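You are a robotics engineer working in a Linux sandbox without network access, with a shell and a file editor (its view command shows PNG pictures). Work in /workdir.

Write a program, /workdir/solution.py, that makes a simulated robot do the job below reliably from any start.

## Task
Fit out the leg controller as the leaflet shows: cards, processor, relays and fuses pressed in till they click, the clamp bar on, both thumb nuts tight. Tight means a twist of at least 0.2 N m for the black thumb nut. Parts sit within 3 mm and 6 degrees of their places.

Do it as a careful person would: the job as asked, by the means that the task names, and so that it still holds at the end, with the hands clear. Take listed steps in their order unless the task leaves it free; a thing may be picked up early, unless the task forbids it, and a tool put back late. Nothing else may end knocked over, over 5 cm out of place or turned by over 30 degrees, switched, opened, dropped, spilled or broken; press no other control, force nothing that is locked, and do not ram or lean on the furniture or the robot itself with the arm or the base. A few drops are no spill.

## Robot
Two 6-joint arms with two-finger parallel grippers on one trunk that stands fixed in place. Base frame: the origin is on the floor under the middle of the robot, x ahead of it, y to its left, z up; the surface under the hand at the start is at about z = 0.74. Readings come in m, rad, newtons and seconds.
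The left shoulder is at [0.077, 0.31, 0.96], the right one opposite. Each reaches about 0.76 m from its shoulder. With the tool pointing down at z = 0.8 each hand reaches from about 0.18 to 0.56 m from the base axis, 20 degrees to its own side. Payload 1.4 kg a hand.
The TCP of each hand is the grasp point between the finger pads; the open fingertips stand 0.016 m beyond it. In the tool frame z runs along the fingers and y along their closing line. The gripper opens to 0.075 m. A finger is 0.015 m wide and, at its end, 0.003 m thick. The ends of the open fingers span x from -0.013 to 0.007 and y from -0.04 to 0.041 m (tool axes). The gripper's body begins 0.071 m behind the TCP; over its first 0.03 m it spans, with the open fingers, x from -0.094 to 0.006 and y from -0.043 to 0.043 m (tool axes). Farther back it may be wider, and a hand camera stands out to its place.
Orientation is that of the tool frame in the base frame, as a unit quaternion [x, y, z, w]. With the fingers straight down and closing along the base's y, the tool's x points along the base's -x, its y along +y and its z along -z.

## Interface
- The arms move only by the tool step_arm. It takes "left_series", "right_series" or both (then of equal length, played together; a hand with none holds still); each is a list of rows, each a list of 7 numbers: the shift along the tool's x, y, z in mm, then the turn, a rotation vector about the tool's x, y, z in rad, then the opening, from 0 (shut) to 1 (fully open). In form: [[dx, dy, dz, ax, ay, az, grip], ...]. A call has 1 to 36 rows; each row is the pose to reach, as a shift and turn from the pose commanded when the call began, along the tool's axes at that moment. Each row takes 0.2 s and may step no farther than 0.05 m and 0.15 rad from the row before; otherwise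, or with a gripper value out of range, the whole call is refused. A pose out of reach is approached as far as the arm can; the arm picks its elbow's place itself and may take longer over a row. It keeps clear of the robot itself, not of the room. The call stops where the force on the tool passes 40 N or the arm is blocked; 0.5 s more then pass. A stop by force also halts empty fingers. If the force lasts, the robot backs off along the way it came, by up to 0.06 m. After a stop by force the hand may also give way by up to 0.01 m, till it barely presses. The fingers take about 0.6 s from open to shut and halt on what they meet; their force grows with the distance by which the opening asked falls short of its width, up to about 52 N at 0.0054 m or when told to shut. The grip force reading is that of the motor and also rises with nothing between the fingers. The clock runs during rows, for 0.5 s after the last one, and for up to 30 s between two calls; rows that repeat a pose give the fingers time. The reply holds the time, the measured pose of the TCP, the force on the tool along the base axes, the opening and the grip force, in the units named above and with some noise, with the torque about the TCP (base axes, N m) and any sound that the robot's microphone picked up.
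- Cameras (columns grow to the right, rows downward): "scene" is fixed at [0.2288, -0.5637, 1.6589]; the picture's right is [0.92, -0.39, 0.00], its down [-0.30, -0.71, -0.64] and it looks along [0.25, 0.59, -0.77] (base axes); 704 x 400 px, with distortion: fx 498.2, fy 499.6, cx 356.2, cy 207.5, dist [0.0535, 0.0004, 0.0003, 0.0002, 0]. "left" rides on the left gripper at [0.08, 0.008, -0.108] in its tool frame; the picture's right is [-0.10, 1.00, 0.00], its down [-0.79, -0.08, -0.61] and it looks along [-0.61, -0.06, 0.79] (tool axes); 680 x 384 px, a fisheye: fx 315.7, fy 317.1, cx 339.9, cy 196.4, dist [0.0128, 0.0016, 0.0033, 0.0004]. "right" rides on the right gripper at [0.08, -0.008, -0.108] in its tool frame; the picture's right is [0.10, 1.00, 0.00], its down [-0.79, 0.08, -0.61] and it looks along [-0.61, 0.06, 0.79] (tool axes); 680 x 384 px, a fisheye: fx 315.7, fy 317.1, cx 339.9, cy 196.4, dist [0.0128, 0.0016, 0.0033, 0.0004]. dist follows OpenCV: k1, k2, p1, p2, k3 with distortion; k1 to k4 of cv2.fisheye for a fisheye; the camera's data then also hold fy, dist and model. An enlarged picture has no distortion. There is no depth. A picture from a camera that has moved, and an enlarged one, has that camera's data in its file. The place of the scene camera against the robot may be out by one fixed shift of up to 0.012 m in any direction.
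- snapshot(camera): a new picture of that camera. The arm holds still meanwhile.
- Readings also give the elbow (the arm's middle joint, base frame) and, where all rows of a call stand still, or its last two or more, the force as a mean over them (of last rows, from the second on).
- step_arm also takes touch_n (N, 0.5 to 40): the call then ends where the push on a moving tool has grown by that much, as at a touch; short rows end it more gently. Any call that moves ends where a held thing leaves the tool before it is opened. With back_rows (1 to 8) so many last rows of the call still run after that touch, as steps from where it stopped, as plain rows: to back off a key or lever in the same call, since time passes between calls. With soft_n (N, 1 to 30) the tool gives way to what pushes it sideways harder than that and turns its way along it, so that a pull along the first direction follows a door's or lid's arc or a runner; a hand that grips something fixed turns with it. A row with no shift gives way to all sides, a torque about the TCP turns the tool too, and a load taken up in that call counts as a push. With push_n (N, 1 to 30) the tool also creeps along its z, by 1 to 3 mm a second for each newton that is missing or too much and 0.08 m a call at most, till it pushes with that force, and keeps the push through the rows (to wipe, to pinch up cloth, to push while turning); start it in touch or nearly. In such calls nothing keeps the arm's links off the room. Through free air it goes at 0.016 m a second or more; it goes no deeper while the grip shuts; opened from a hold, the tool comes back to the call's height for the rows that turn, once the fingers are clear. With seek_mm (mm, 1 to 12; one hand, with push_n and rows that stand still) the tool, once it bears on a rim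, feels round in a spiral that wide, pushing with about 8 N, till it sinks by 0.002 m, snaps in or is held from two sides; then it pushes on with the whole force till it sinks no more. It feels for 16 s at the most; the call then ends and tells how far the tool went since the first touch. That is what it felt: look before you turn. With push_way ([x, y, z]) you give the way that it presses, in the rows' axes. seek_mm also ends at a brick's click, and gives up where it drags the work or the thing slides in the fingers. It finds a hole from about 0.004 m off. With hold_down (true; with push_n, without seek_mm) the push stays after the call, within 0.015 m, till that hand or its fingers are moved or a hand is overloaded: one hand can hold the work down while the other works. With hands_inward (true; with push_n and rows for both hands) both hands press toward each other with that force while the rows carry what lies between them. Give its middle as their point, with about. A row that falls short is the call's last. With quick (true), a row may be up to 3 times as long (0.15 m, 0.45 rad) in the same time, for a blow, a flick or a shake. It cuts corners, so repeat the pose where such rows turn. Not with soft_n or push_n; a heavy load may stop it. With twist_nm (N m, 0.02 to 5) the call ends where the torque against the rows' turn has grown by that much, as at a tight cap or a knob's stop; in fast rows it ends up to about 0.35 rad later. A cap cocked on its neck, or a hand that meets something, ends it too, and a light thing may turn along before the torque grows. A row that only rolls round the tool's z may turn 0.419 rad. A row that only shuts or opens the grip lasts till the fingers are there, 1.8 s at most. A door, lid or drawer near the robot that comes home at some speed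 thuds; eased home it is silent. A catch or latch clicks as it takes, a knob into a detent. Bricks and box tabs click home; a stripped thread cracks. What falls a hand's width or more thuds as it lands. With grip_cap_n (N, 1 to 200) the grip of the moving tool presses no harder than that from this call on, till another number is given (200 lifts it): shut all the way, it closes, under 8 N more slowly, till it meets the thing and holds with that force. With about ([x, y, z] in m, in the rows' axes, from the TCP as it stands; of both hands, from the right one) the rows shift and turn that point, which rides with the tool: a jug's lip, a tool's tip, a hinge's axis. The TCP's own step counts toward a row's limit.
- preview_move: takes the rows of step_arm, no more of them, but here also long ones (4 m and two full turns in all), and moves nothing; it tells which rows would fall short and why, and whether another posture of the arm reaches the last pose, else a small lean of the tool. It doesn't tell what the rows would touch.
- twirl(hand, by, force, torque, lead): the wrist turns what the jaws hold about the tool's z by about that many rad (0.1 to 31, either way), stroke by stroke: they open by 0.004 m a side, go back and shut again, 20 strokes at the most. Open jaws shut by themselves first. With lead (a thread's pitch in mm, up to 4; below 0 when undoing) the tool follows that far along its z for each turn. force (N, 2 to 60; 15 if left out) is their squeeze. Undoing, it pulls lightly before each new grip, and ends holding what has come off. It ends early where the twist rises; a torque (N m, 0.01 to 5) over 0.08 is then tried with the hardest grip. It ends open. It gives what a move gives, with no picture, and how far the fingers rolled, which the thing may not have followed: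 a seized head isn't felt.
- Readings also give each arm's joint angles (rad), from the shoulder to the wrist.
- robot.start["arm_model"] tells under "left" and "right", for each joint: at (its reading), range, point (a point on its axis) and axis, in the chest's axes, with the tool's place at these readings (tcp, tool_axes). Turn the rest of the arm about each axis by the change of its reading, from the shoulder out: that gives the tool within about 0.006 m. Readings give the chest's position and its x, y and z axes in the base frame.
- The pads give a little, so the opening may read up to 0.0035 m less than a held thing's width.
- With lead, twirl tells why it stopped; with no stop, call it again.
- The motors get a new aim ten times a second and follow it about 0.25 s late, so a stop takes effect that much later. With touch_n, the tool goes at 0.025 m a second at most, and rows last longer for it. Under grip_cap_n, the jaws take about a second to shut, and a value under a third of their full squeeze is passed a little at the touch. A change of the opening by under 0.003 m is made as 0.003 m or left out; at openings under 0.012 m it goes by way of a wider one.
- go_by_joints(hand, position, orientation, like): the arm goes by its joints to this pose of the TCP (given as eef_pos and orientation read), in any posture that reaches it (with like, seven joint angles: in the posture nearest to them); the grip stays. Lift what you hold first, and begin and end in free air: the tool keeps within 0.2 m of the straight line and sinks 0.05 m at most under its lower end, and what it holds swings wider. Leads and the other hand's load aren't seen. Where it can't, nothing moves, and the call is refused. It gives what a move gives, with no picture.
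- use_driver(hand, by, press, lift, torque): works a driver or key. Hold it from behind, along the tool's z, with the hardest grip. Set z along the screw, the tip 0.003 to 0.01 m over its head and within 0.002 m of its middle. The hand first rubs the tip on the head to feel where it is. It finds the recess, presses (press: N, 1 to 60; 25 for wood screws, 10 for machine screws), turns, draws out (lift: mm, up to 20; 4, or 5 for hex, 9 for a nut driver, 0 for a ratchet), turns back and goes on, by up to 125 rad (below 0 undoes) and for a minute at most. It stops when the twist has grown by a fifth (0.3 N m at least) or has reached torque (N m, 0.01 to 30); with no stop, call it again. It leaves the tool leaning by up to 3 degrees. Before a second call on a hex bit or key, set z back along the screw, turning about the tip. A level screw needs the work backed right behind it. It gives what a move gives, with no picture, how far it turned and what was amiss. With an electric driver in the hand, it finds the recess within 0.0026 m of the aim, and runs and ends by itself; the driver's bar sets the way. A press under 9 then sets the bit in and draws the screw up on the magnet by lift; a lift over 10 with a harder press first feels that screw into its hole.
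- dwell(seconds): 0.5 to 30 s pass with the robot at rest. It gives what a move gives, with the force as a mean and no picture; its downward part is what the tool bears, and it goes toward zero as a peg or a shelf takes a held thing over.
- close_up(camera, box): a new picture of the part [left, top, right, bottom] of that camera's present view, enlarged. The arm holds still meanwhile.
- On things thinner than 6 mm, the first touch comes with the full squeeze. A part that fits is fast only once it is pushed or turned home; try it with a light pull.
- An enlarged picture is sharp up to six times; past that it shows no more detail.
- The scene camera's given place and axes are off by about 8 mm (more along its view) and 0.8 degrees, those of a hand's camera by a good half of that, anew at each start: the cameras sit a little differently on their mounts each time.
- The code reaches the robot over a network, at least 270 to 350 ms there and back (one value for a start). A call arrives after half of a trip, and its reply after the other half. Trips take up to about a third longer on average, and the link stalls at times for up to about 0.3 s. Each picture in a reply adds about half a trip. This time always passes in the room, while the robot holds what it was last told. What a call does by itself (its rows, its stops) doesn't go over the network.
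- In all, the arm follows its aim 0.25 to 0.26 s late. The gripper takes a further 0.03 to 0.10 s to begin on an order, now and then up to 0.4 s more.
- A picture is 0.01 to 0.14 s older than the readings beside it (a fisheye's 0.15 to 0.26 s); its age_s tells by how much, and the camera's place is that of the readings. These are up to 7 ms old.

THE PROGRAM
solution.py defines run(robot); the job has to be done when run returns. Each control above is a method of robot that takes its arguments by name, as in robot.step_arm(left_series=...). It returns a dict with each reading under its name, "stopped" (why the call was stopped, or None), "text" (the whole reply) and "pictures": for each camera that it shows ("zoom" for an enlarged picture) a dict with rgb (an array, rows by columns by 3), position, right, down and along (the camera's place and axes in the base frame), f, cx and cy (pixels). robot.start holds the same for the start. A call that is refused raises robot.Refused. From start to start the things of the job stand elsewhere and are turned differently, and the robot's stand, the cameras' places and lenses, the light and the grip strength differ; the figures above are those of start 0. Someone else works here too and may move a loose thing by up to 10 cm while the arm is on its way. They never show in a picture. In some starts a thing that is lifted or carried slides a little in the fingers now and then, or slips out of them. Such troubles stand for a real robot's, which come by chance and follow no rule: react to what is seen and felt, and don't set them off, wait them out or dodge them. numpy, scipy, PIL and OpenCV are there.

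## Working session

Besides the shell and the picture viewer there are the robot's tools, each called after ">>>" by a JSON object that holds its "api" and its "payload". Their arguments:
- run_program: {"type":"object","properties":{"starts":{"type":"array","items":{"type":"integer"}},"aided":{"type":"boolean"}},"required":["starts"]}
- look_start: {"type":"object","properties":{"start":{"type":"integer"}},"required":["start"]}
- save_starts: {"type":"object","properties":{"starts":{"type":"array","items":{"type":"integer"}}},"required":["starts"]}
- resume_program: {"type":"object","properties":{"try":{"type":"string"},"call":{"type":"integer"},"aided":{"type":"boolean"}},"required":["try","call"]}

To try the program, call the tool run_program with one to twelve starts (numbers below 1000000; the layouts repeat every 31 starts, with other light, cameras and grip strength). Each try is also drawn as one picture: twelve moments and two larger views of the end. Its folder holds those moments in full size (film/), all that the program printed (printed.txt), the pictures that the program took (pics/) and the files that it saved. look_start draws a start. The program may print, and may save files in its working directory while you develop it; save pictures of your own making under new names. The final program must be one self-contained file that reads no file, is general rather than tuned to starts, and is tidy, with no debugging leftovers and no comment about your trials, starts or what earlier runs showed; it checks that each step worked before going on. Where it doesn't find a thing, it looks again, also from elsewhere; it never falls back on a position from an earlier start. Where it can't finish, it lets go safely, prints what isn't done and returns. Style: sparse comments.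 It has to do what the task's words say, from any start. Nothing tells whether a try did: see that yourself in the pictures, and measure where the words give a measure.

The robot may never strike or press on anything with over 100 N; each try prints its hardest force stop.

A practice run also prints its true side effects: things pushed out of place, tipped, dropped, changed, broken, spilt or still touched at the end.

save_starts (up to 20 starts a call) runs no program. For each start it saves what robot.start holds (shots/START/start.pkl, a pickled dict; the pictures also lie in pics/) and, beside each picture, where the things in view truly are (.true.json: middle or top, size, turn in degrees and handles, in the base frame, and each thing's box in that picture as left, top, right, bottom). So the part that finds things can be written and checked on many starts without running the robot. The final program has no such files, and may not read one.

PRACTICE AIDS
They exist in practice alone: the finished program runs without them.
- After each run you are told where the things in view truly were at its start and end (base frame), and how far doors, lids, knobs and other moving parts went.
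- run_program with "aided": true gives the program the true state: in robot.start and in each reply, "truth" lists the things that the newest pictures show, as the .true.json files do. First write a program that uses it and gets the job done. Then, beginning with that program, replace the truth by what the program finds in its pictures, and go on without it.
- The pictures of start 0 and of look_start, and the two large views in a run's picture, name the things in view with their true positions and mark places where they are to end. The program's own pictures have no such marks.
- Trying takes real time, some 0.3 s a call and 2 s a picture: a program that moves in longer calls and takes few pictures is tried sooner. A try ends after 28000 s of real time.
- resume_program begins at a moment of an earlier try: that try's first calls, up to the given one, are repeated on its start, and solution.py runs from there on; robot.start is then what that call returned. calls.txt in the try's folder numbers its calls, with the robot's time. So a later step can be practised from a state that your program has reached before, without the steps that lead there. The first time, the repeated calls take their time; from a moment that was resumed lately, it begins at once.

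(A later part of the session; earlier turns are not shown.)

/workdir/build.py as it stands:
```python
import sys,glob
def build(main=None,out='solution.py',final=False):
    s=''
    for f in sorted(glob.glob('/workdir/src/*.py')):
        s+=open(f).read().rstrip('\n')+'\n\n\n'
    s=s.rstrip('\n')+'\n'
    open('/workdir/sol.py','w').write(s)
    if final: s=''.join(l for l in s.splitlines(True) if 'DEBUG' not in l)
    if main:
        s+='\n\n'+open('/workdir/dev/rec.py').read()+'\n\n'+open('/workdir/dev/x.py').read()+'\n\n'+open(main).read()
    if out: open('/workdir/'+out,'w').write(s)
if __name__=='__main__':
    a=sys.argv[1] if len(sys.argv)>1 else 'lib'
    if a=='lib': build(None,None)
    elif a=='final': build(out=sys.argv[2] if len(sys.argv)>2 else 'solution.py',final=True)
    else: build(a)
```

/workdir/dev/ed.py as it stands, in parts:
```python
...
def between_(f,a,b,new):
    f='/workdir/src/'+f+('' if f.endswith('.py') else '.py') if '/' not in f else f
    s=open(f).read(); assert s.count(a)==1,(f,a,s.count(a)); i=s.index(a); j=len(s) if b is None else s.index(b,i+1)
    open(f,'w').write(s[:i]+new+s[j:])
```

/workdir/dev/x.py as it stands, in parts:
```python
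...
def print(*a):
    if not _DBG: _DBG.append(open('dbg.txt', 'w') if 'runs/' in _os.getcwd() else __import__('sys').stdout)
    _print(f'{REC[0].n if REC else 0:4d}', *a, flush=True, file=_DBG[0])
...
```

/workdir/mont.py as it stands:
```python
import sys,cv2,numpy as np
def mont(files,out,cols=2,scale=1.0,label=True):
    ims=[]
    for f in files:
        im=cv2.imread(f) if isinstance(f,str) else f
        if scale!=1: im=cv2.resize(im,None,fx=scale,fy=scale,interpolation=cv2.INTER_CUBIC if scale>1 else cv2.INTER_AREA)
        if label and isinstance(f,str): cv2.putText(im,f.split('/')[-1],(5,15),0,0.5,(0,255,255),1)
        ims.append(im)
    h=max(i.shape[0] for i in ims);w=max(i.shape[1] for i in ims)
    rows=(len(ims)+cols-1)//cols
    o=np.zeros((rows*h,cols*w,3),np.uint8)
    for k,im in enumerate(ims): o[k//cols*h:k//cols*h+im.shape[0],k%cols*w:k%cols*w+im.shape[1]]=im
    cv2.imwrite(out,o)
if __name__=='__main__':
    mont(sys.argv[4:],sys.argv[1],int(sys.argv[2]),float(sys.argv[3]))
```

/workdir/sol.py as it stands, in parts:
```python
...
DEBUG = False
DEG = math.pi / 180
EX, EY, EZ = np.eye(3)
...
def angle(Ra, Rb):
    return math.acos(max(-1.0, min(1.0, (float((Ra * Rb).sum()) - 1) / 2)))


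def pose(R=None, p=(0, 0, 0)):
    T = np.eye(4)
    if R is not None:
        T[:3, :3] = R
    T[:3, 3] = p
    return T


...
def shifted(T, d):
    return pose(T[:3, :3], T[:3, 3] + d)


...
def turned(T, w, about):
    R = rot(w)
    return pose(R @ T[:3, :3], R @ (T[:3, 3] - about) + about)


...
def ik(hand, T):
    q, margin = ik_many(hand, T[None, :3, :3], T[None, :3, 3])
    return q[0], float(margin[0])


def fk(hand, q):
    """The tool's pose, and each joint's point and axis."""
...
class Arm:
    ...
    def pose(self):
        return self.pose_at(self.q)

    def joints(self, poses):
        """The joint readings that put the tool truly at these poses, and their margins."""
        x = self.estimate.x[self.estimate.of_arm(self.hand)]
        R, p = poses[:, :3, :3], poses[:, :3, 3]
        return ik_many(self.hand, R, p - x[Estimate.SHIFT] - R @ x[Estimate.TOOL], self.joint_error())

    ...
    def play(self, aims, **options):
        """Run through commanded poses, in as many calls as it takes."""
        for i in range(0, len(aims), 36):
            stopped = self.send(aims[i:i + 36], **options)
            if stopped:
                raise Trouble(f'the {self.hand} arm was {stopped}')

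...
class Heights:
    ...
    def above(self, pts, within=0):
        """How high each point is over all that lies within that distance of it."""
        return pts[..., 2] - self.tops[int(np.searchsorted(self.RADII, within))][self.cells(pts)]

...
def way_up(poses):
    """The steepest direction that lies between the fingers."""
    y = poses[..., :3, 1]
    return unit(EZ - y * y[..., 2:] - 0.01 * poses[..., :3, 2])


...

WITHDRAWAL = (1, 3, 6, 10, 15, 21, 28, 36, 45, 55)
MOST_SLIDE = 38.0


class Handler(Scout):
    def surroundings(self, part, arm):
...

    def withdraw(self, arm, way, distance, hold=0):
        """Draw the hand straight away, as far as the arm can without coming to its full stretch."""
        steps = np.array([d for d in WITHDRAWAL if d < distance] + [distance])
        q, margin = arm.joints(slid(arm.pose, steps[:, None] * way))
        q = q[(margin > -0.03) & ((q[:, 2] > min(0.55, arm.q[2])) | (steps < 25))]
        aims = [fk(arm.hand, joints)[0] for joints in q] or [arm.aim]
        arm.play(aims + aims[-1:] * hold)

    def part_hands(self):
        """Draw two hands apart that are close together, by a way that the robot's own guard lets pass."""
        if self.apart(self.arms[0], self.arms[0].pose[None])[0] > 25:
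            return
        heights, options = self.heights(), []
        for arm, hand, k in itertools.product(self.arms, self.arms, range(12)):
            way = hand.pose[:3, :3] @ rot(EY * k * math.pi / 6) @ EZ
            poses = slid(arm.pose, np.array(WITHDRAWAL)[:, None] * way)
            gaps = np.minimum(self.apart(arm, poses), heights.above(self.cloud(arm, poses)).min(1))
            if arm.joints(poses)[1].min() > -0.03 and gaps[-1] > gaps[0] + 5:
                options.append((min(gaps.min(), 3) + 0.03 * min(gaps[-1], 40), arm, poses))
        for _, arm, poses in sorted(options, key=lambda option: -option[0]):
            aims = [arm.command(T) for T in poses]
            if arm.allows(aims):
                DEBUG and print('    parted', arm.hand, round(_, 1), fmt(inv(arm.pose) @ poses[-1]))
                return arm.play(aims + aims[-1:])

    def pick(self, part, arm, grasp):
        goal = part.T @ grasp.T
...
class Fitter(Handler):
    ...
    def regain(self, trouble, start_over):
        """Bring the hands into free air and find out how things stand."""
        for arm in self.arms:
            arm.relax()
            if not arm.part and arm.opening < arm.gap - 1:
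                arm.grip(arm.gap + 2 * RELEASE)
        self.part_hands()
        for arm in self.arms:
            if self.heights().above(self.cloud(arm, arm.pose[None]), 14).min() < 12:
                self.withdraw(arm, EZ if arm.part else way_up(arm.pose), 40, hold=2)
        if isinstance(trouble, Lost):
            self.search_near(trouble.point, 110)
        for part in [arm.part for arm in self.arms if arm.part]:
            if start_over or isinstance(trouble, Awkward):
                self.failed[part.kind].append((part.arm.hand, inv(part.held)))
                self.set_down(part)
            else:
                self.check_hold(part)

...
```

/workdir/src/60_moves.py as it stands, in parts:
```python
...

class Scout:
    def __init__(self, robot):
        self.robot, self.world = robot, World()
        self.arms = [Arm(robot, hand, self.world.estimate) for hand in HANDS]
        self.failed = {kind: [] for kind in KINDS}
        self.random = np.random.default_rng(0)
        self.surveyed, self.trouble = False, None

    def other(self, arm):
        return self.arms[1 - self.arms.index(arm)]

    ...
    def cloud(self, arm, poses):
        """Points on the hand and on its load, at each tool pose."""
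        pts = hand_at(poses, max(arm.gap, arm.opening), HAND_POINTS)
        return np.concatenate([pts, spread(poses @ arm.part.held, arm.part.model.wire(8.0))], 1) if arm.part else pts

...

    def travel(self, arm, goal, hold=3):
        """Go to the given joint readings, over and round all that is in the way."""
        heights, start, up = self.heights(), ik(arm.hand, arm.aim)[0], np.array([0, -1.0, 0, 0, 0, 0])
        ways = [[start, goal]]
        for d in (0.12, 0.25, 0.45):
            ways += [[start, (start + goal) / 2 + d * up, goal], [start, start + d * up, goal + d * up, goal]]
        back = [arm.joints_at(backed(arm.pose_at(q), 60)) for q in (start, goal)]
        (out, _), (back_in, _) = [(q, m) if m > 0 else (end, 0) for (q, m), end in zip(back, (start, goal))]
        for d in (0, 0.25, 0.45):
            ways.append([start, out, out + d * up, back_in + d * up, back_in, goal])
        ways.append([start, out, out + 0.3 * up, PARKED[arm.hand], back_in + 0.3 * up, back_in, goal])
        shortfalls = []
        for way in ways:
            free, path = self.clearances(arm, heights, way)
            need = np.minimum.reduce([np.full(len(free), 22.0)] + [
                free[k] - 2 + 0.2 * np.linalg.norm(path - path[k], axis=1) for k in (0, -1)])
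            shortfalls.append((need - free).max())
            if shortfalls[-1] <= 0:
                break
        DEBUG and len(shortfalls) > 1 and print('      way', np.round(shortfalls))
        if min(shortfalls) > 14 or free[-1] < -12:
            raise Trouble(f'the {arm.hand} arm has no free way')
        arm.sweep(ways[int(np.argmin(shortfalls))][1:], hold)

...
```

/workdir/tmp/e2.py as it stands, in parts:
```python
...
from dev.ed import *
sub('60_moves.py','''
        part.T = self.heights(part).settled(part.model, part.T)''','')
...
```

```bash
cd /workdir && sed -n 85,163p src/10_geom.py && cat dev/x.py dev/p9.py dev/full.py dev/re.py dev/sm dev/lg
```

```text
def between(A, B, s):
    w = rotvec(A[:3, :3].T @ B[:3, :3])
    return pose(A[:3, :3] @ rot(w * s), A[:3, 3] + (B[:3, 3] - A[:3, 3]) * s)


def yaw_of(T):
    return math.atan2(T[1, 0], T[0, 0])


def frame(z, y):
    z = unit(z)
    y = unit(y - z * np.dot(y, z))
    return np.column_stack([np.cross(y, z), y, z])


# ---------------------------------------------------------------- kinematics

ARM_BASE = {'left': np.array([60., 300., 960.]), 'right': np.array([60., -300., 960.])}
SHOULDER, UPPER, FORE, ELBOW_BEND, WRIST = 20.0, 264.0, 252.3, 0.2402, 74.0
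TCP_IN_WRIST = np.array([44.0, 0.0, 166.3])
Q_LOW = np.array([-2.4, -1.536, 0.035, -1.536, -1.536, -2.059])
Q_HIGH = np.array([2.4, 2.059, 2.75, 1.536, 1.536, 2.059])


def ik_many(hand, R, p, offset=0.0):
    """Joint angles for n tool poses, and how far (rad) each stays from the arm's limits."""
    W = p - R @ TCP_IN_WRIST - ARM_BASE[hand]
    az = np.arctan2(W[:, 1], W[:, 0])
    c, s = np.cos(az), np.sin(az)
    x, z = R[:, :, 0], R[:, :, 2]
    zr, zn = z[:, 0] * c + z[:, 1] * s, z[:, 1] * c - z[:, 0] * s
    pitch = np.arctan2(zr, z[:, 2]) % (2 * math.pi)
    pitch = np.where(pitch > 5.5, pitch - 2 * math.pi, pitch)
    sp, cp = np.sin(pitch), np.cos(pitch)
    x0 = np.column_stack([cp * c, cp * s, -sp])
    roll = np.arctan2((np.cross(x0, x) * z).sum(1), (x0 * x).sum(1))
    r = np.hypot(W[:, 0], W[:, 1]) - WRIST * sp - SHOULDER
    h = W[:, 2] - WRIST * cp
    d = np.hypot(r, h)
    bend = np.arccos(np.clip((d * d - UPPER ** 2 - FORE ** 2) / (2 * UPPER * FORE), -1, 1))
    q2 = np.arctan2(r, h) - np.arctan2(FORE * np.sin(bend), UPPER + FORE * np.cos(bend))
    q3 = bend + ELBOW_BEND
    q = np.column_stack([az, q2, q3, pitch - q2 - q3, np.arcsin(np.clip(zn, -1, 1)), roll]) - offset
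    margin = np.minimum(q - Q_LOW, Q_HIGH - q).min(1)
    return q, np.minimum(margin, np.minimum((UPPER + FORE - d - 2) / 80, q[:, 2] - ELBOW_BEND - 0.15))


def ik(hand, T):
    q, margin = ik_many(hand, T[None, :3, :3], T[None, :3, 3])
    return q[0], float(margin[0])


def fk(hand, q):
    """The tool's pose, and each joint's point and axis."""
    radial = np.array([math.cos(q[0]), math.sin(q[0]), 0])
    side = np.array([-radial[1], radial[0], 0])

    def along(a):
        return radial * math.sin(a) + EZ * math.cos(a)

    shoulder = ARM_BASE[hand] + SHOULDER * radial
    elbow = shoulder + UPPER * along(q[1])
    wrist = elbow + FORE * along(q[1] + q[2] - ELBOW_BEND)
    d = along(q[1] + q[2] + q[3])
    centre = wrist + WRIST * d
    z = d * math.cos(q[4]) + side * math.sin(q[4])
    x0 = along(q[1] + q[2] + q[3] + math.pi / 2)
    y0 = side * math.cos(q[4]) - d * math.sin(q[4])
    c, s = math.cos(q[5]), math.sin(q[5])
    R = np.column_stack([x0 * c + y0 * s, y0 * c - x0 * s, z])
    points = np.array([ARM_BASE[hand], shoulder, elbow, wrist, centre, centre])
    return pose(R, centre + R @ TCP_IN_WRIST), points, np.array([EZ, side, side, side, -x0, z])


def jacobian(hand, q):
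    T, points, axes = fk(hand, q)
    return np.vstack([np.cross(axes, T[:3, 3] - points).T, axes.T])
DEBUG = True
def fmt(T): return f'{T[:3, 3].round(1)}r{(rotvec(T[:3, :3]) / DEG).round(1)}'.replace('  ', ' ').replace('[ ', '[')
_print = print
_DBG = []
def print(*a):
    if not _DBG: _DBG.append(open('dbg.txt', 'w') if 'runs/' in _os.getcwd() else __import__('sys').stdout)
    _print(f'{REC[0].n if REC else 0:4d}', *a, flush=True, file=_DBG[0])
REC = []
def point(robot, **k):
    save(robot, f'ck{robot.n}.pk', **k); print('CHECKPOINT', robot.n)
import traceback
def res(robot, run, n):
    robot = Rec(robot); REC.append(robot); robot.n = n
    F = robot.F = restore(robot, f'/workdir/runs/{run}/st/{n}.pk')['F']
    return robot, F
def TRUTH(F, name):
    return [(t['centre'], t['yaw'], t['tilt']) for t in F.robot.truth if name in t['name'] and 'board' not in t['name']]
def T2(F): return [(t['name'][:9], np.round(np.array(t['centre'])*1000).tolist(), t['yaw'], t['tilt']) for t in F.robot.truth if 'processor' in t['name'] or 'fuse and' in t['name']]
def run(robot):
    robot, F = res(robot, '061_start35', 78)
    F.persist(F.fit, PROCESSORS)
    print(fmt(F.world.estimate.place(FUSE_BOARD)), T2(F))
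    F.persist(F.fit, RELAYS)
    print(fmt(F.world.estimate.place(FUSE_BOARD)), T2(F))
    F.persist(F.clear_away)
def run(robot):
    robot = Rec(robot); REC.append(robot); t0 = _time.time()
    fitter = robot.F = Fitter(robot)
    left = [kind for kind in KINDS for _ in kind.seats]
    if fitter.persist(fitter.ready) and fitter.persist(fitter.survey):
        fitter.persist(fitter.slide_chassis)
        while left and fitter.persist(fitter.fit, left[0]):
            print('time', left.pop(0).name, round(_time.time() - t0), round(_time.process_time()))
    fitter.persist(fitter.clear_away)
    print('END', [k.name for k in left])
from dev.vis import *
import sol,glob,io,pickle
exec(open('/workdir/dev/rec.py').read().replace("class Rec:","class Rec:"),sol.__dict__); exec(open('/workdir/dev/x.py').read(),sol.__dict__)
class Replay:
    def __init__(s,run,n):
        s.L=[e for e in load(run,False) if e[1]!='note']; s.n=n; s.start=s.L[0][3]
    def __getattr__(s,name):
        def call(**k):
            s.n+=1; e=s.L[s.n]; assert e[0]==s.n and e[1]==name,(s.n,e[1],name)
            for p in e[3].get('pictures',{}).values(): rgb(p)
            return e[3]
        return call
def runname(p): return glob.glob(f'/workdir/runs/{p}')[0].split('/')[-1]
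def state(run,n):
    r=Replay(run,n); d=sol.restore(r,(glob.glob(f'/workdir/runs/{run}/ck{n}.pk')+[f'/workdir/runs/{run}/st/{n}.pk'])[0]); sol.REC[:]=[r]; return r,d
fmt=sol.fmt
#!/bin/bash
# dev/sm RUNNUMBER : troubles and milestones
for d in /workdir/runs/$1_start*; do echo "== ${d##*/}: $(grep ' time ' $d/dbg.txt | awk '{printf "%s ", $1}') $(grep ' time ' $d/dbg.txt | tail -1 | awk '{print $(NF-1)"s"}')"; grep -e TROUBLE -e END -e Giving -e 'Error' -e twists $d/dbg.txt | grep -v 'twists.*\[[^]]*$' | awk '!/twists/ || / 0\.[3-9]/' | sed 's/  */ /g' | cut -c1-150 | head -${2:-14}; done
#!/bin/bash
# dev/lg RUN [from [to]]
grep -v -e holder -e cand -e ' sight ' -e ' way ' -e anchored -e ' hold ' -e 'changed by as much' /workdir/runs/$1/dbg.txt | awk -v a=${2:-0} -v b=${3:-99999} '$1>=a && $1<=b' | sed 's/  */ /g' | cut -c1-${W:-170}
```

```bash
cd /workdir && cat src/25_things.py | sed -n 1,134p | cut -c1-160 | grep -n -i -A8 "^BAR\|^def chassis\|^TABLE\|^PCB_TOP\|^POST" | head -80; grep -n -A8 "^def way_up" src/*.py; grep -n "^RELEASE\|^TABLE" src/*.py; grep -n -A32 "^def best_fit" src/30_vision.py; ls runs | tail -50 | tr '\n' ' '; df -h /workdir | tail -1
```

```text
28:TABLE = 740.0
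29-FUSE_COLOURS = ['yellow', 'green', 'orange', 'red']
30:PCB_TOP, POST_TOP, STUD_TOP, BAR_HEIGHT, SLOT_WIDTH = 23.6, 70.3, 90.0, 8.0, 14.0
31-CARD_SEATS = [(-54 + 36 * i, 42, 32.6) for i in range(4)]
32-FUSE_SEATS = [(-102 + 26 * i, -38, 35.6) for i in range(4)]
33-RELAY_SEATS = [(62, -38, 34.6), (100, -38, 34.6)]
34-PROCESSOR_SEAT = (18, -38, 32.0)
35:POSTS = [(-100, 42), (100, 42)]
36-
37-
38:def chassis_model():
39-    z = PCB_TOP
40-    solids = [box((-118, 118), (-73, 73), (z - 1.5, z), 'pcb'),
41-              box((-120, 120), (-75, 75), (0, 20), 'metal', weight=0),
42-              box(span(7, 6), (-63.6, -22.6), (z, 32), 'black'),
43-              box(span(29, 6), (-63.6, -12.6), (z, 32), 'black')]
44-    for x, y, top in CARD_SEATS:
45-        solids += [box(span(x, SLOT_WIDTH), span(y, 48), (z, top), 'white'),
46-                   slit(span(x, 1.9), (y - 19.2, y - 6.9), top), slit(span(x, 1.9), (y - 3.2, y + 19.1), top)]
src/55_grasps.py:93:def way_up(poses):
src/55_grasps.py-94-    """The steepest direction that lies between the fingers."""
src/55_grasps.py-95-    y = poses[..., :3, 1]
src/55_grasps.py-96-    return unit(EZ - y * y[..., 2:] - 0.01 * poses[..., :3, 2])
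src/55_grasps.py-97-
src/55_grasps.py-98-
src/55_grasps.py-99-def pick_costs(arm, heights, poses, widths):
src/55_grasps.py-100-    """What it costs to shut the fingers at each pose, and how far each finger should stand off beforehand."""
src/55_grasps.py-101-    ways = way_up(poses)
src/25_things.py:28:TABLE = 740.0
src/55_grasps.py:4:RELEASE = 4.0    # how far each finger opens to let go
275:def best_fit(model, starts, views, others=(), error=3.0, count=250, **options):
276-    """Try each starting pose coarsely, then finish the most promising ones."""
277-    rough = [fit_pose(model, T, views, others, error, count=count // 2, finest=1, **options) for T in starts]
278-    rough.sort(key=lambda fit: -fit.quality)
279-    kept = []
280-    for fit in rough:
281-        if len(kept) < 3 and fit.quality > 0.75 * rough[0].quality and all(
282-                norm(fit.centre - k.centre) > 1 or angle(fit.T[:3, :3], k.T[:3, :3]) > 2 * DEG for k in kept):
283-            kept.append(fit)
284-    fine = [fit_pose(model, fit.T, fit.views, others, 1 + error / 8, count=count, **options)
285-            for fit in kept or rough[:1]]
286-    return max(fine, key=lambda fit: fit.quality)
287-
288-
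289-def around(T, view, step):
290-    """The pose T and its neighbours a step to each side, as the view has them."""
291-    steps = [np.zeros(3)] + [s * step * view.T[:3, k] for k in range(3) for s in (-1, 1)]
292-    return [shifted(T, d) for d in steps]
064_start35 065_start51 065_start61 065_start65 065_start66 065_start68 065_start70 065_start71 065_start72 065_start76 065_start88 065_start89 065_start91 066_start124 066_start125 066_start126 066_start127 066_start128 066_start129 066_start130 066_start131 066_start132 066_start133 066_start134 066_start135 067_start136 067_start137 067_start138 067_start139 067_start140 067_start141 067_start142 067_start143 067_start144 067_start145 067_start146 067_start147 068_start148 068_start149 068_start150 068_start151 068_start152 068_start153 068_start154 068_start314 068_start320 068_start330 068_start339 068_start340 069_start320 /dev/vda        252G   21G   61G  26% /
```

```bash
cd /workdir && cat dev/rec.py dev/ed.py dev/mz.py; sed -n 1,60p dev/vis.py; ls runs/068_start320 runs/068_start320/pics | head -20; ls runs/068_start320/pics | wc -l
```

```text
import pickle as _pk, time as _time, os as _os
np.set_printoptions(precision=2, suppress=True, linewidth=170)
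class Rec:
    def __init__(s, robot, pics=True):
        s.robot = robot; s.start = robot.start; s.Refused = robot.Refused
        s.f = open('log.pk', 'wb'); s.n = 0; s.pics = pics; s.F = None; s.truth = []
        s.put('start', {}, robot.start)
    def put(s, name, k, r):
        r = dict(r)
        P = {}
        for c, p in (r.get('pictures') or {}).items():
            p = dict(p)
            rgb = p.pop('rgb')
            if s.pics: p['png'] = cv2.imencode('.jpg', rgb[..., ::-1], [cv2.IMWRITE_JPEG_QUALITY, 98, cv2.IMWRITE_JPEG_SAMPLING_FACTOR, cv2.IMWRITE_JPEG_SAMPLING_FACTOR_444])[1]
            P[c] = p
        r['pictures'] = P
        _pk.dump((s.n, name, k, r), s.f); s.f.flush()
    def note(s, k, **r):
        _pk.dump((s.n, 'note', k, r), s.f); s.f.flush()
    def __getattr__(s, name):
        fn = getattr(s.robot, name)
        def call(**k):
            if name == 'close_up' and s.F is not None:
                _os.makedirs('st', exist_ok=True); save(s, f'st/{s.n}.pk', F=s.F)
            r = fn(**k); s.n += 1
            s.truth = r.get('truth') or s.truth
            s.put(name, k, r)
            return r
        return call
def rpose(r, h):
    return pose(Rotation.from_quat(r[h + '_orientation']).as_matrix(), np.array(r[h + '_eef_pos']) * 1000)
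def _named():
    out = {}
    for k, v in list(globals().items()):
        if isinstance(v, dict) and k.isupper():
            out.update({f'{k}:{j}': w for j, w in v.items() if type(w).__name__ in ('Model', 'Kind')})
        elif isinstance(v, list) and k == 'FUSE_KINDS':
            out.update({f'{k}:{j}': w for j, w in enumerate(v)})
        elif type(v).__name__ in ('Model', 'Kind') or (isinstance(v, type) and v.__module__ == Rec.__module__): out[k] = v
    return out
def save(robot, name, **k):
    ids = {id(v): n for n, v in _named().items()}; ids[id(robot)] = 'ROBOT'
    class P(_pk.Pickler):
        def persistent_id(s, o):
            if type(o).__name__ == 'View': return 'NONE'
            if isinstance(o, dict) and 'pictures' in o and o['pictures']: return 'NONE'
            return ids.get(id(o))
    with open(name if '.' in name else f'/workdir/tmp/{name}.pk', 'wb') as f: P(f).dump(k)
def restore(robot, name):
    G = _named(); G['ROBOT'] = robot; G['NONE'] = None
    class U(_pk.Unpickler):
        def persistent_load(s, n): return G[n]
    return U(open(name if '.' in name else f'/workdir/tmp/{name}.pk', 'rb')).load()
def sub(f,a,b):
    f='/workdir/src/'+f+('' if f.endswith('.py') else '.py') if '/' not in f else f
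    s=open(f).read(); assert s.count(a)==1,(f,a,s.count(a)); open(f,'w').write(s.replace(a,b))
def between_(f,a,b,new):
    f='/workdir/src/'+f+('' if f.endswith('.py') else '.py') if '/' not in f else f
    s=open(f).read(); assert s.count(a)==1,(f,a,s.count(a)); i=s.index(a); j=len(s) if b is None else s.index(b,i+1)
    open(f,'w').write(s[:i]+new+s[j:])
import sys,glob,os,cv2
sys.path.insert(0,'/workdir')
from mont import mont
run,a,b=sys.argv[1],int(sys.argv[2]),int(sys.argv[3])
cols=int(sys.argv[4]) if len(sys.argv)>4 else 5
fs=sorted((int(os.path.basename(f).split('_')[0]),f) for f in glob.glob(f'/workdir/runs/{run}/pics/*_zoom.png'))
fs=[f for n,f in fs if a<=n<=b]
print([os.path.basename(f)[:-9] for f in fs])
mont(fs,'/workdir/tmp/a.png',cols,1500/cols/cv2.imread(fs[0]).shape[1])
from dev.load import *
from sol import *
import sol
def campose(p): return pose(np.column_stack([p['right'],p['down'],p['along']]),np.array(p['position'])*1000)
def ortho(T):
    u,s,v=np.linalg.svd(T[:3,:3]); return pose(u@v,T[:3,3])
def mkview(p,**k):
    rgb(p); return View(p,ortho(campose(p)),**k)
def rpose(r, h):
    return pose(Rotation.from_quat(r[h + '_orientation']).as_matrix(), np.array(r[h + '_eef_pos']) * 1000)
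def draw(view,things,others=(),text='',scale=1,crop=None):
    im=np.clip(view.levels[0],0,255).astype(np.uint8)[...,::-1].copy()
    if scale!=1: im=cv2.resize(im,None,fx=scale,fy=scale,interpolation=cv2.INTER_CUBIC)
    for i,(m,T) in enumerate(things):
        o=Outline(view,m,T,list(others)+[t for j,t in enumerate(things) if j!=i],2500)
        if len(o.pts)<1: continue
        o.search(T,0,3); r,s,uv,_=o.match(T,1.2)
        for p,q in zip((uv+.5)*scale-.5,s):
            cv2.circle(im,(int(round(p[0]*16)),int(round(p[1]*16))),10,(0,255,255) if q>.3 else (255,0,255),-1,cv2.LINE_AA,4)
    if crop is not None:
        x0,y0,x1,y1=[int(c*scale) for c in crop]; im=im[max(y0,0):y1,max(x0,0):x1].copy()
    cv2.putText(im,str(text),(5,18),0,0.6,(0,0,0),4);cv2.putText(im,str(text),(5,18),0,0.6,(0,255,255),1)
    return im
def calibrate(build,P,items,free=None,iters=6,error0=4,prior=None,verbose=True,count=1200,reg=3):
    """items: list of [view,T,others,(args)]; adjusts P and each T"""
    names=[k for k in P if free is None or k in free]; P0=dict(P)
    args=[tuple(i[3]) if len(i)>3 else () for i in items]
    for it in range(iters):
        M={}
        for a in set(args):
            m=build(P,*a); dV=[];dS=[]
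            for k in names:
                Q=dict(P);Q[k]+=.01; m2=build(Q,*a); dV.append((m2.verts-m.verts)/.01); dS.append((m2.soft-m.soft)/.01)
            M[a]=m,np.array(dV),np.array(dS)
        n=len(names); N=n+6*len(items)
        reach=max(3,int(error0*0.7**it))
        os=[]
        for it_,a in zip(items,args):
            o=Outline(it_[0],M[a][0],it_[1],it_[2],count); os.append(o)
            if len(o.pts): o.search(it_[1],0,reach)
        x=np.zeros(N)
        for sg in (.6*reach,.4*reach,.25*reach,max(.7,.15*reach)):
            H=np.zeros((N,N));g=np.zeros(N);tot=[]
            for i,(it_,o) in enumerate(zip(items,os)):
                v,T=it_[:2]; m,dV,dS=M[args[i]]
                if not len(o.pts): continue
                uv,z=o.place(T); push=o.gradient(uv,z); e=m.edges[o.edge]
                dP=dV[:,e[:,0]]*o.t[None,:,None]+dV[:,e[:,1]]*(1-o.t[None,:,None])
                J=np.c_[(dP*(push@T[:3,:3])[None]).sum(2).T+dS[:,m.owner[o.edge]].T*(v.f/z)[:,None],np.cross(apply(T,o.pts)-apply(T,m.centre),push),push]
                idx=np.r_[np.arange(n),n+6*i+np.arange(6)]
                r=o.found-(uv*o.normal).sum(1)[:,None]; rr=r-(J@x[idx])[:,None]
                s=o.score*np.exp(-.5*(rr/sg)**2); b=s.argmax(1); a=np.arange(len(b)); w=s[a,b]*np.maximum(o.weight,.35)
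                H[np.ix_(idx,idx)]+=J.T@(J*w[:,None]); g[idx]+=J.T@(w*r[a,b]); tot.append((w.mean(),np.sqrt((w*rr[a,b]**2).sum()/(w.sum()+1e-9))))
            H[np.arange(n),np.arange(n)]+=reg; g[:n]+=reg*np.array([P0[k]-P[k] for k in names])*.1
            H[np.arange(n,N),np.arange(n,N)]+=np.tile([300,300,300,.1,.1,.1],len(items))
            if prior: prior(H,g,n,names)
            x=np.linalg.solve(H,g)
        for k,d in zip(names,x): P[k]+=d
        for i,it_ in enumerate(items):
            d=x[n+6*i:n+6*i+6]; it_[1]=shifted(turned(it_[1],d[:3],apply(it_[1],M[args[i]][0].centre)),d[3:])
runs/068_start320:
calls.txt
film
film.png
pics
printed.txt
solution.py

runs/068_start320/pics:
000_left.json
000_left.png
000_right.json
000_right.png
000_scene.json
000_scene.png
002_zoom.json
002_zoom.png
004_zoom.json
004_zoom.png
008_zoom.json
1294
```

```bash
cd /workdir && cp -r src old/src_066 && grep -n -A10 "^BAR = \|^def bar_model" src/25_things.py; cat src/30_vision.py | sed -n 225,274p; tail -8 runs/068_start320/calls.txt; ls runs/068_start320/film
```

```text
115:def bar_model():
116-    a = np.linspace(-1, 1, 9) * math.pi / 2
117-    end = np.c_[100 + 10 * np.cos(a), 10 * np.sin(a)]
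118-    low, high = [np.c_[np.vstack([end, -end]), np.full(18, z)] for z in (0, BAR_HEIGHT)]
119-    return Model([Solid(low, high, 'orange', smooth=True)] +
120-                 [rod((x, 0), 3.3, span(z, 0.04), 'slot', sides=12) for x in (-100, 100) for z in (0, BAR_HEIGHT)])
121-
122-
123-def nut_model():
124-    return Model([rod((0, 0), 12.6, (5, 14), 'dark', sides=20), rod((0, 0), (12.6, 12), (14, 15), 'dark', sides=20),
125-                  rod((0, 0), 7.3, (0, 5), 'gold'), rod((0, 0), 3.2, span(15, 0.04), 'slot', sides=12),
def fit_pose(model, T, views, others=(), error=3.0, held=stiffness(15, 15), count=250, finest=0, play=0.001):
    """Align a model with the edges in the views, from a pose that is off by up to `error` mm.

    The information matrix `held` draws it to that first pose. Each view may itself be off by about `play` mm.
    """
    start, views = T, [copy.copy(v) for v in views]
    scales = [v.f / v.project(apply(T, model.centre))[1] for v in views]
    ways = [np.c_[v.T[:3, :2], unit(apply(T, model.centre) - v.T[:3, 3])] for v in views]
    strayed = np.zeros(3 * len(views))
    plays = np.ravel([(play, play, 0.001 + model.rough * v.f / s) for v, s in zip(views, scales)])
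    prior = np.diag(np.r_[np.zeros(6), plays ** -2])
    prior[:6, :6] = held
    while True:
        last = error * max(scales) <= 4.5 * 2 ** finest
        outlines = []
        for i, (view, s) in enumerate(zip(views, scales)):
            k = int(np.clip(round(math.log2(max(error * s, 1) / 5)), finest, 4))
            o = Outline(view, model, T, others, count if last else count * 2 // 3, 1.2 * 2 ** (0.7 * k))
            if len(o.pts) >= 4:
                reach = int(np.clip(error * s / 2 ** k + 1, 3, 16))
                o.search(T, k, reach)
                outlines.append((o, k, reach, i))
        if not outlines:
            return Fit(T, apply(T, model.centre), views)
        for width in (0.6, 0.45, 0.3, 0.2, 0.2):
            centre = apply(T, model.centre)
            H, g = np.zeros(prior.shape), np.zeros(len(prior))
            for o, k, reach, i in outlines:
                r, support, uv, depth = o.match(T, max(0.8, width * reach) * 2 ** k)
                push = o.gradient(uv, depth)
                J = np.c_[np.cross(apply(T, o.pts) - centre, push), push, -push @ ways[i]]
                w = support * o.weight * min(1.0, 60 / len(r)) / (0.5 * 2 ** k) ** 2
                some = np.r_[:6, 6 + 3 * i:9 + 3 * i]
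                H[np.ix_(some, some)] += J.T @ (J * w[:, None])
                g[some] += J.T @ (r * w)
            away = np.r_[rotvec(start[:3, :3] @ T[:3, :3].T), apply(start, model.centre) - centre, -strayed]
            d = np.linalg.solve(H + prior, g + prior @ away)
            T = shifted(turned(T, d[:3], centre), d[3:6])
            strayed += d[6:]
            for view, way, shift in zip(views, ways, d[6:].reshape(-1, 3)):
                view.T = shifted(view.T, way @ shift)
        if last:
            break
        error *= 0.5
    good = sum((o.match(T, 1.2 * 2 ** k)[1] * o.weight).sum() for o, k, _, _ in outlines)
    seen = sum(o.weight.sum() for o, _, _, _ in outlines)
    info = H[:6, :6] - H[:6, 6:] @ np.linalg.solve((H + prior)[6:, 6:], H[6:, :6])
    return Fit(T, apply(T, model.centre), views, good / seen, seen, info)


1812 4227.2 s close_up
1813 4232.8 s step_arm
1814 4233.1 s close_up
1815 4237.0 s step_arm
1816 4237.3 s close_up
1817 4242.8 s step_arm
1818 4244.0 s step_arm
1819 4248.3 s step_arm
00_0s.png
01_122s.png
02_204s.png
03_400s.png
04_771s.png
05_1059s.png
06_1451s.png
07_1795s.png
08_2448s.png
09_3350s.png
10_3715s.png
11_4248s.png
```

View /workdir/runs/068_start320/film.png

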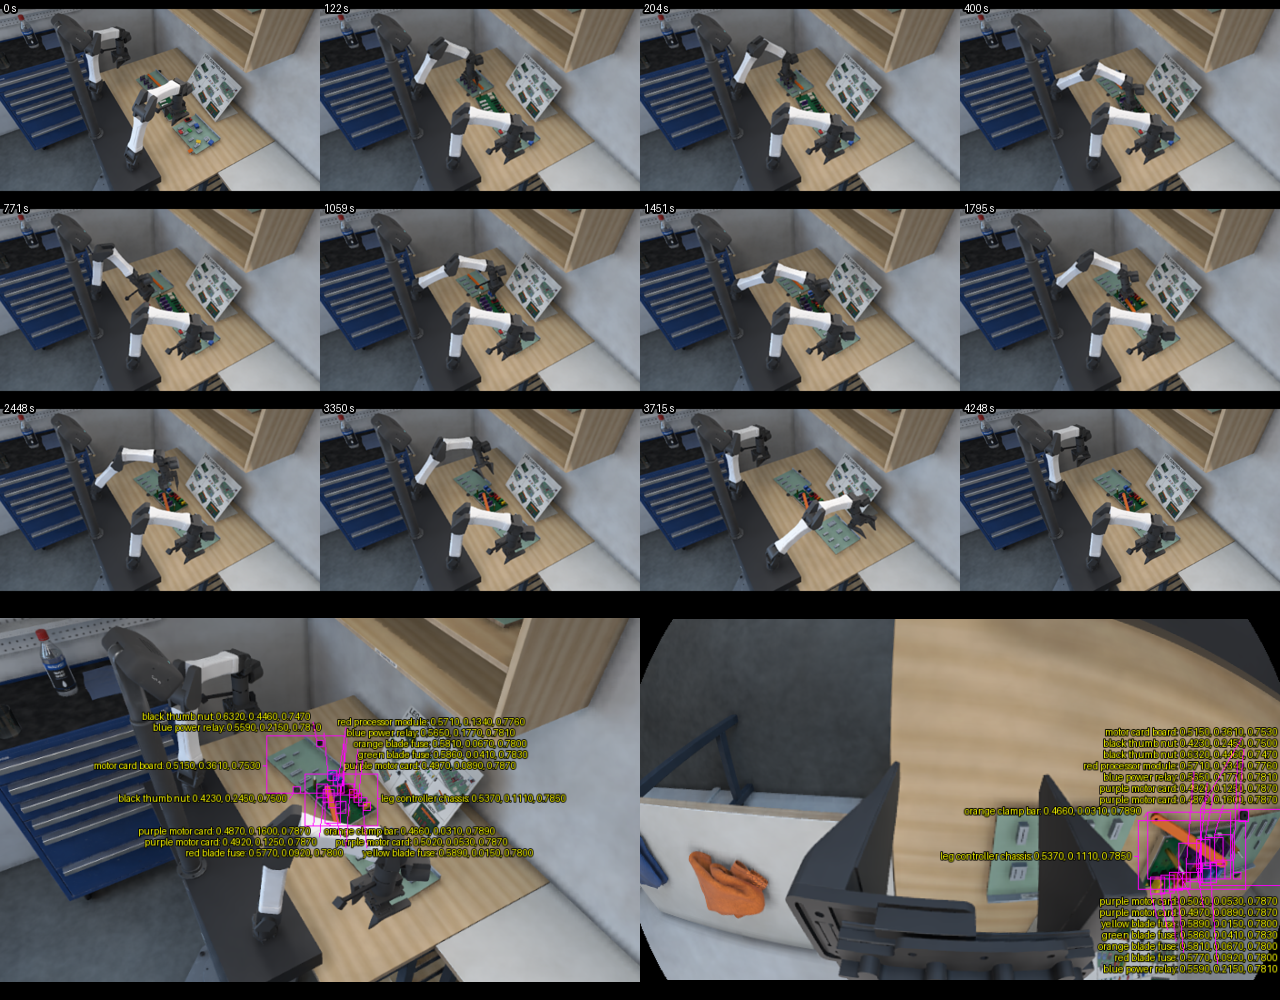

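```bash
cd /workdir && cat > dev/e1.py <<'EOF'
from dev.ed import *
between_('65_hands','    def withdraw(self','    def part_hands','')
sub('65_hands','WITHDRAWAL = (1, 3, 6, 10, 15, 21, 28, 36, 45, 55)\n','')
sub('60_moves','''

class Scout:''','''WITHDRAWAL = (1, 3, 6, 10, 15, 21, 28, 36, 45, 55)
LEANS = np.array(sorted(np.arange(-28, 29) / 4, key=abs)) * DEG


class Scout:''')
sub('60_moves','''    def travel(self, arm, goal, hold=3):
        """Go to the given joint readings, over and round all that is in the way."""
        heights, start, up = self.heights(), ik(arm.hand, arm.aim)[0], np.array([0, -1.0, 0, 0, 0, 0])
''','''    def withdraw(self, arm, way, distance, hold=0):
        """Draw the hand straight away, leaning it a little where the arm would else come to a limit."""
        steps, side = [d for d in WITHDRAWAL if d < distance] + [distance], fk(arm.hand, arm.q)[2][1]
        least_bend, aims = min(0.55, arm.q[2] - 0.02), []
        for d in steps:
            T = shifted(arm.pose, d * way)
            q, margin = arm.joints(np.array([turned(T, a * side, T[:3, 3]) for a in LEANS if abs(a) < d * DEG / 4]))
            aims += [fk(arm.hand, joints)[0] for joints in q[(margin > -0.03) & (q[:, 2] > least_bend)][:1]]
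        aims = aims or [arm.aim]
        DEBUG and (len(aims) < len(steps) or angle(aims[-1][:3, :3], arm.reading[:3, :3]) > DEG) and print('      leaning', len(aims), len(steps), round(angle(aims[-1][:3, :3], arm.reading[:3, :3]) / DEG, 1), arm.q.round(2))
        arm.play(aims + aims[-1:] * hold)

    def rise(self, arm, heights, within, clearance):
        """Draw the hand up if it is lower than that over the things near it."""
        for _ in range(2):
            lack = clearance - heights.above(self.cloud(arm, arm.pose[None]), within).min()
            if lack > 0:
                DEBUG and print('      rise', within, round(lack, 1))
                self.withdraw(arm, EZ if arm.part else way_up(arm.pose), min(lack + 15, 45), hold=2)

    def travel(self, arm, goal, hold=3):
        """Go to the given joint readings, over and round all that is in the way."""
        heights = self.heights()
        self.rise(arm, heights, 8, 3)
        start, up = ik(arm.hand, arm.aim)[0], np.array([0, -1.0, 0, 0, 0, 0])
''')
sub('70_job','''            if self.heights().above(self.cloud(arm, arm.pose[None]), 14).min() < 12:
                self.withdraw(arm, EZ if arm.part else way_up(arm.pose), 40, hold=2)
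''','''            self.rise(arm, self.heights(), 14, 12)
''')
EOF
python3 -m dev.e1 && python3 build.py && sed -n 1,12p src/60_moves.py && ls runs/065_start51/st | wc -l && sed -n 1,40p dev/load.py
```

```text
# ---------------------------------------------------------------- getting about, and looking round

PARKED = {hand: ik(hand, pose(DOWN, [270, SIDE[hand] * 450, 980]))[0] for hand in HANDS}
UNKNOWN = Model([box((350, 800), (-600, 600), (TABLE, TABLE + STUD_TOP), 'mat')])
SURVEY = [(500, 30), (430, 110), (610, 110), (610, 300), (430, 300), (430, 490), (610, 490)]
WITHDRAWAL = (1, 3, 6, 10, 15, 21, 28, 36, 45, 55)
LEANS = np.array(sorted(np.arange(-28, 29) / 4, key=abs)) * DEG


class Scout:
    def __init__(self, robot):
        self.robot, self.world = robot, World()
222
import pickle,cv2,numpy as np,sys
sys.path.insert(0,'/workdir')
from mont import mont
np.set_printoptions(precision=2, suppress=True, linewidth=170)
def load(run,decode=True):
    out=[];f=open(f'/workdir/runs/{run}/log.pk','rb')
    while True:
        try: n,name,k,r=pickle.load(f)
        except Exception: break
        if decode:
          for p in r.get('pictures',{}).values():
            if 'png' in p: p['rgb']=cv2.imdecode(p['png'],1)[...,::-1].copy()
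        out.append((n,name,k,r))
    return out
def rgb(p):
    if 'rgb' not in p: p['rgb']=cv2.imdecode(p['png'],1)[...,::-1].copy()
    return p['rgb']
def lab(im,t):
    im=np.ascontiguousarray(im[...,::-1]).copy(); cv2.putText(im,str(t),(5,18),0,0.6,(0,255,255),2); return im
def partviews(run):
    out=[];nm=None
    for n,name,k,r in load(run,False):
        if name=='note': nm=k
        elif name=='close_up' and nm: out.append((nm,n,r['pictures']['zoom'],r.get('truth')))
    return out
```

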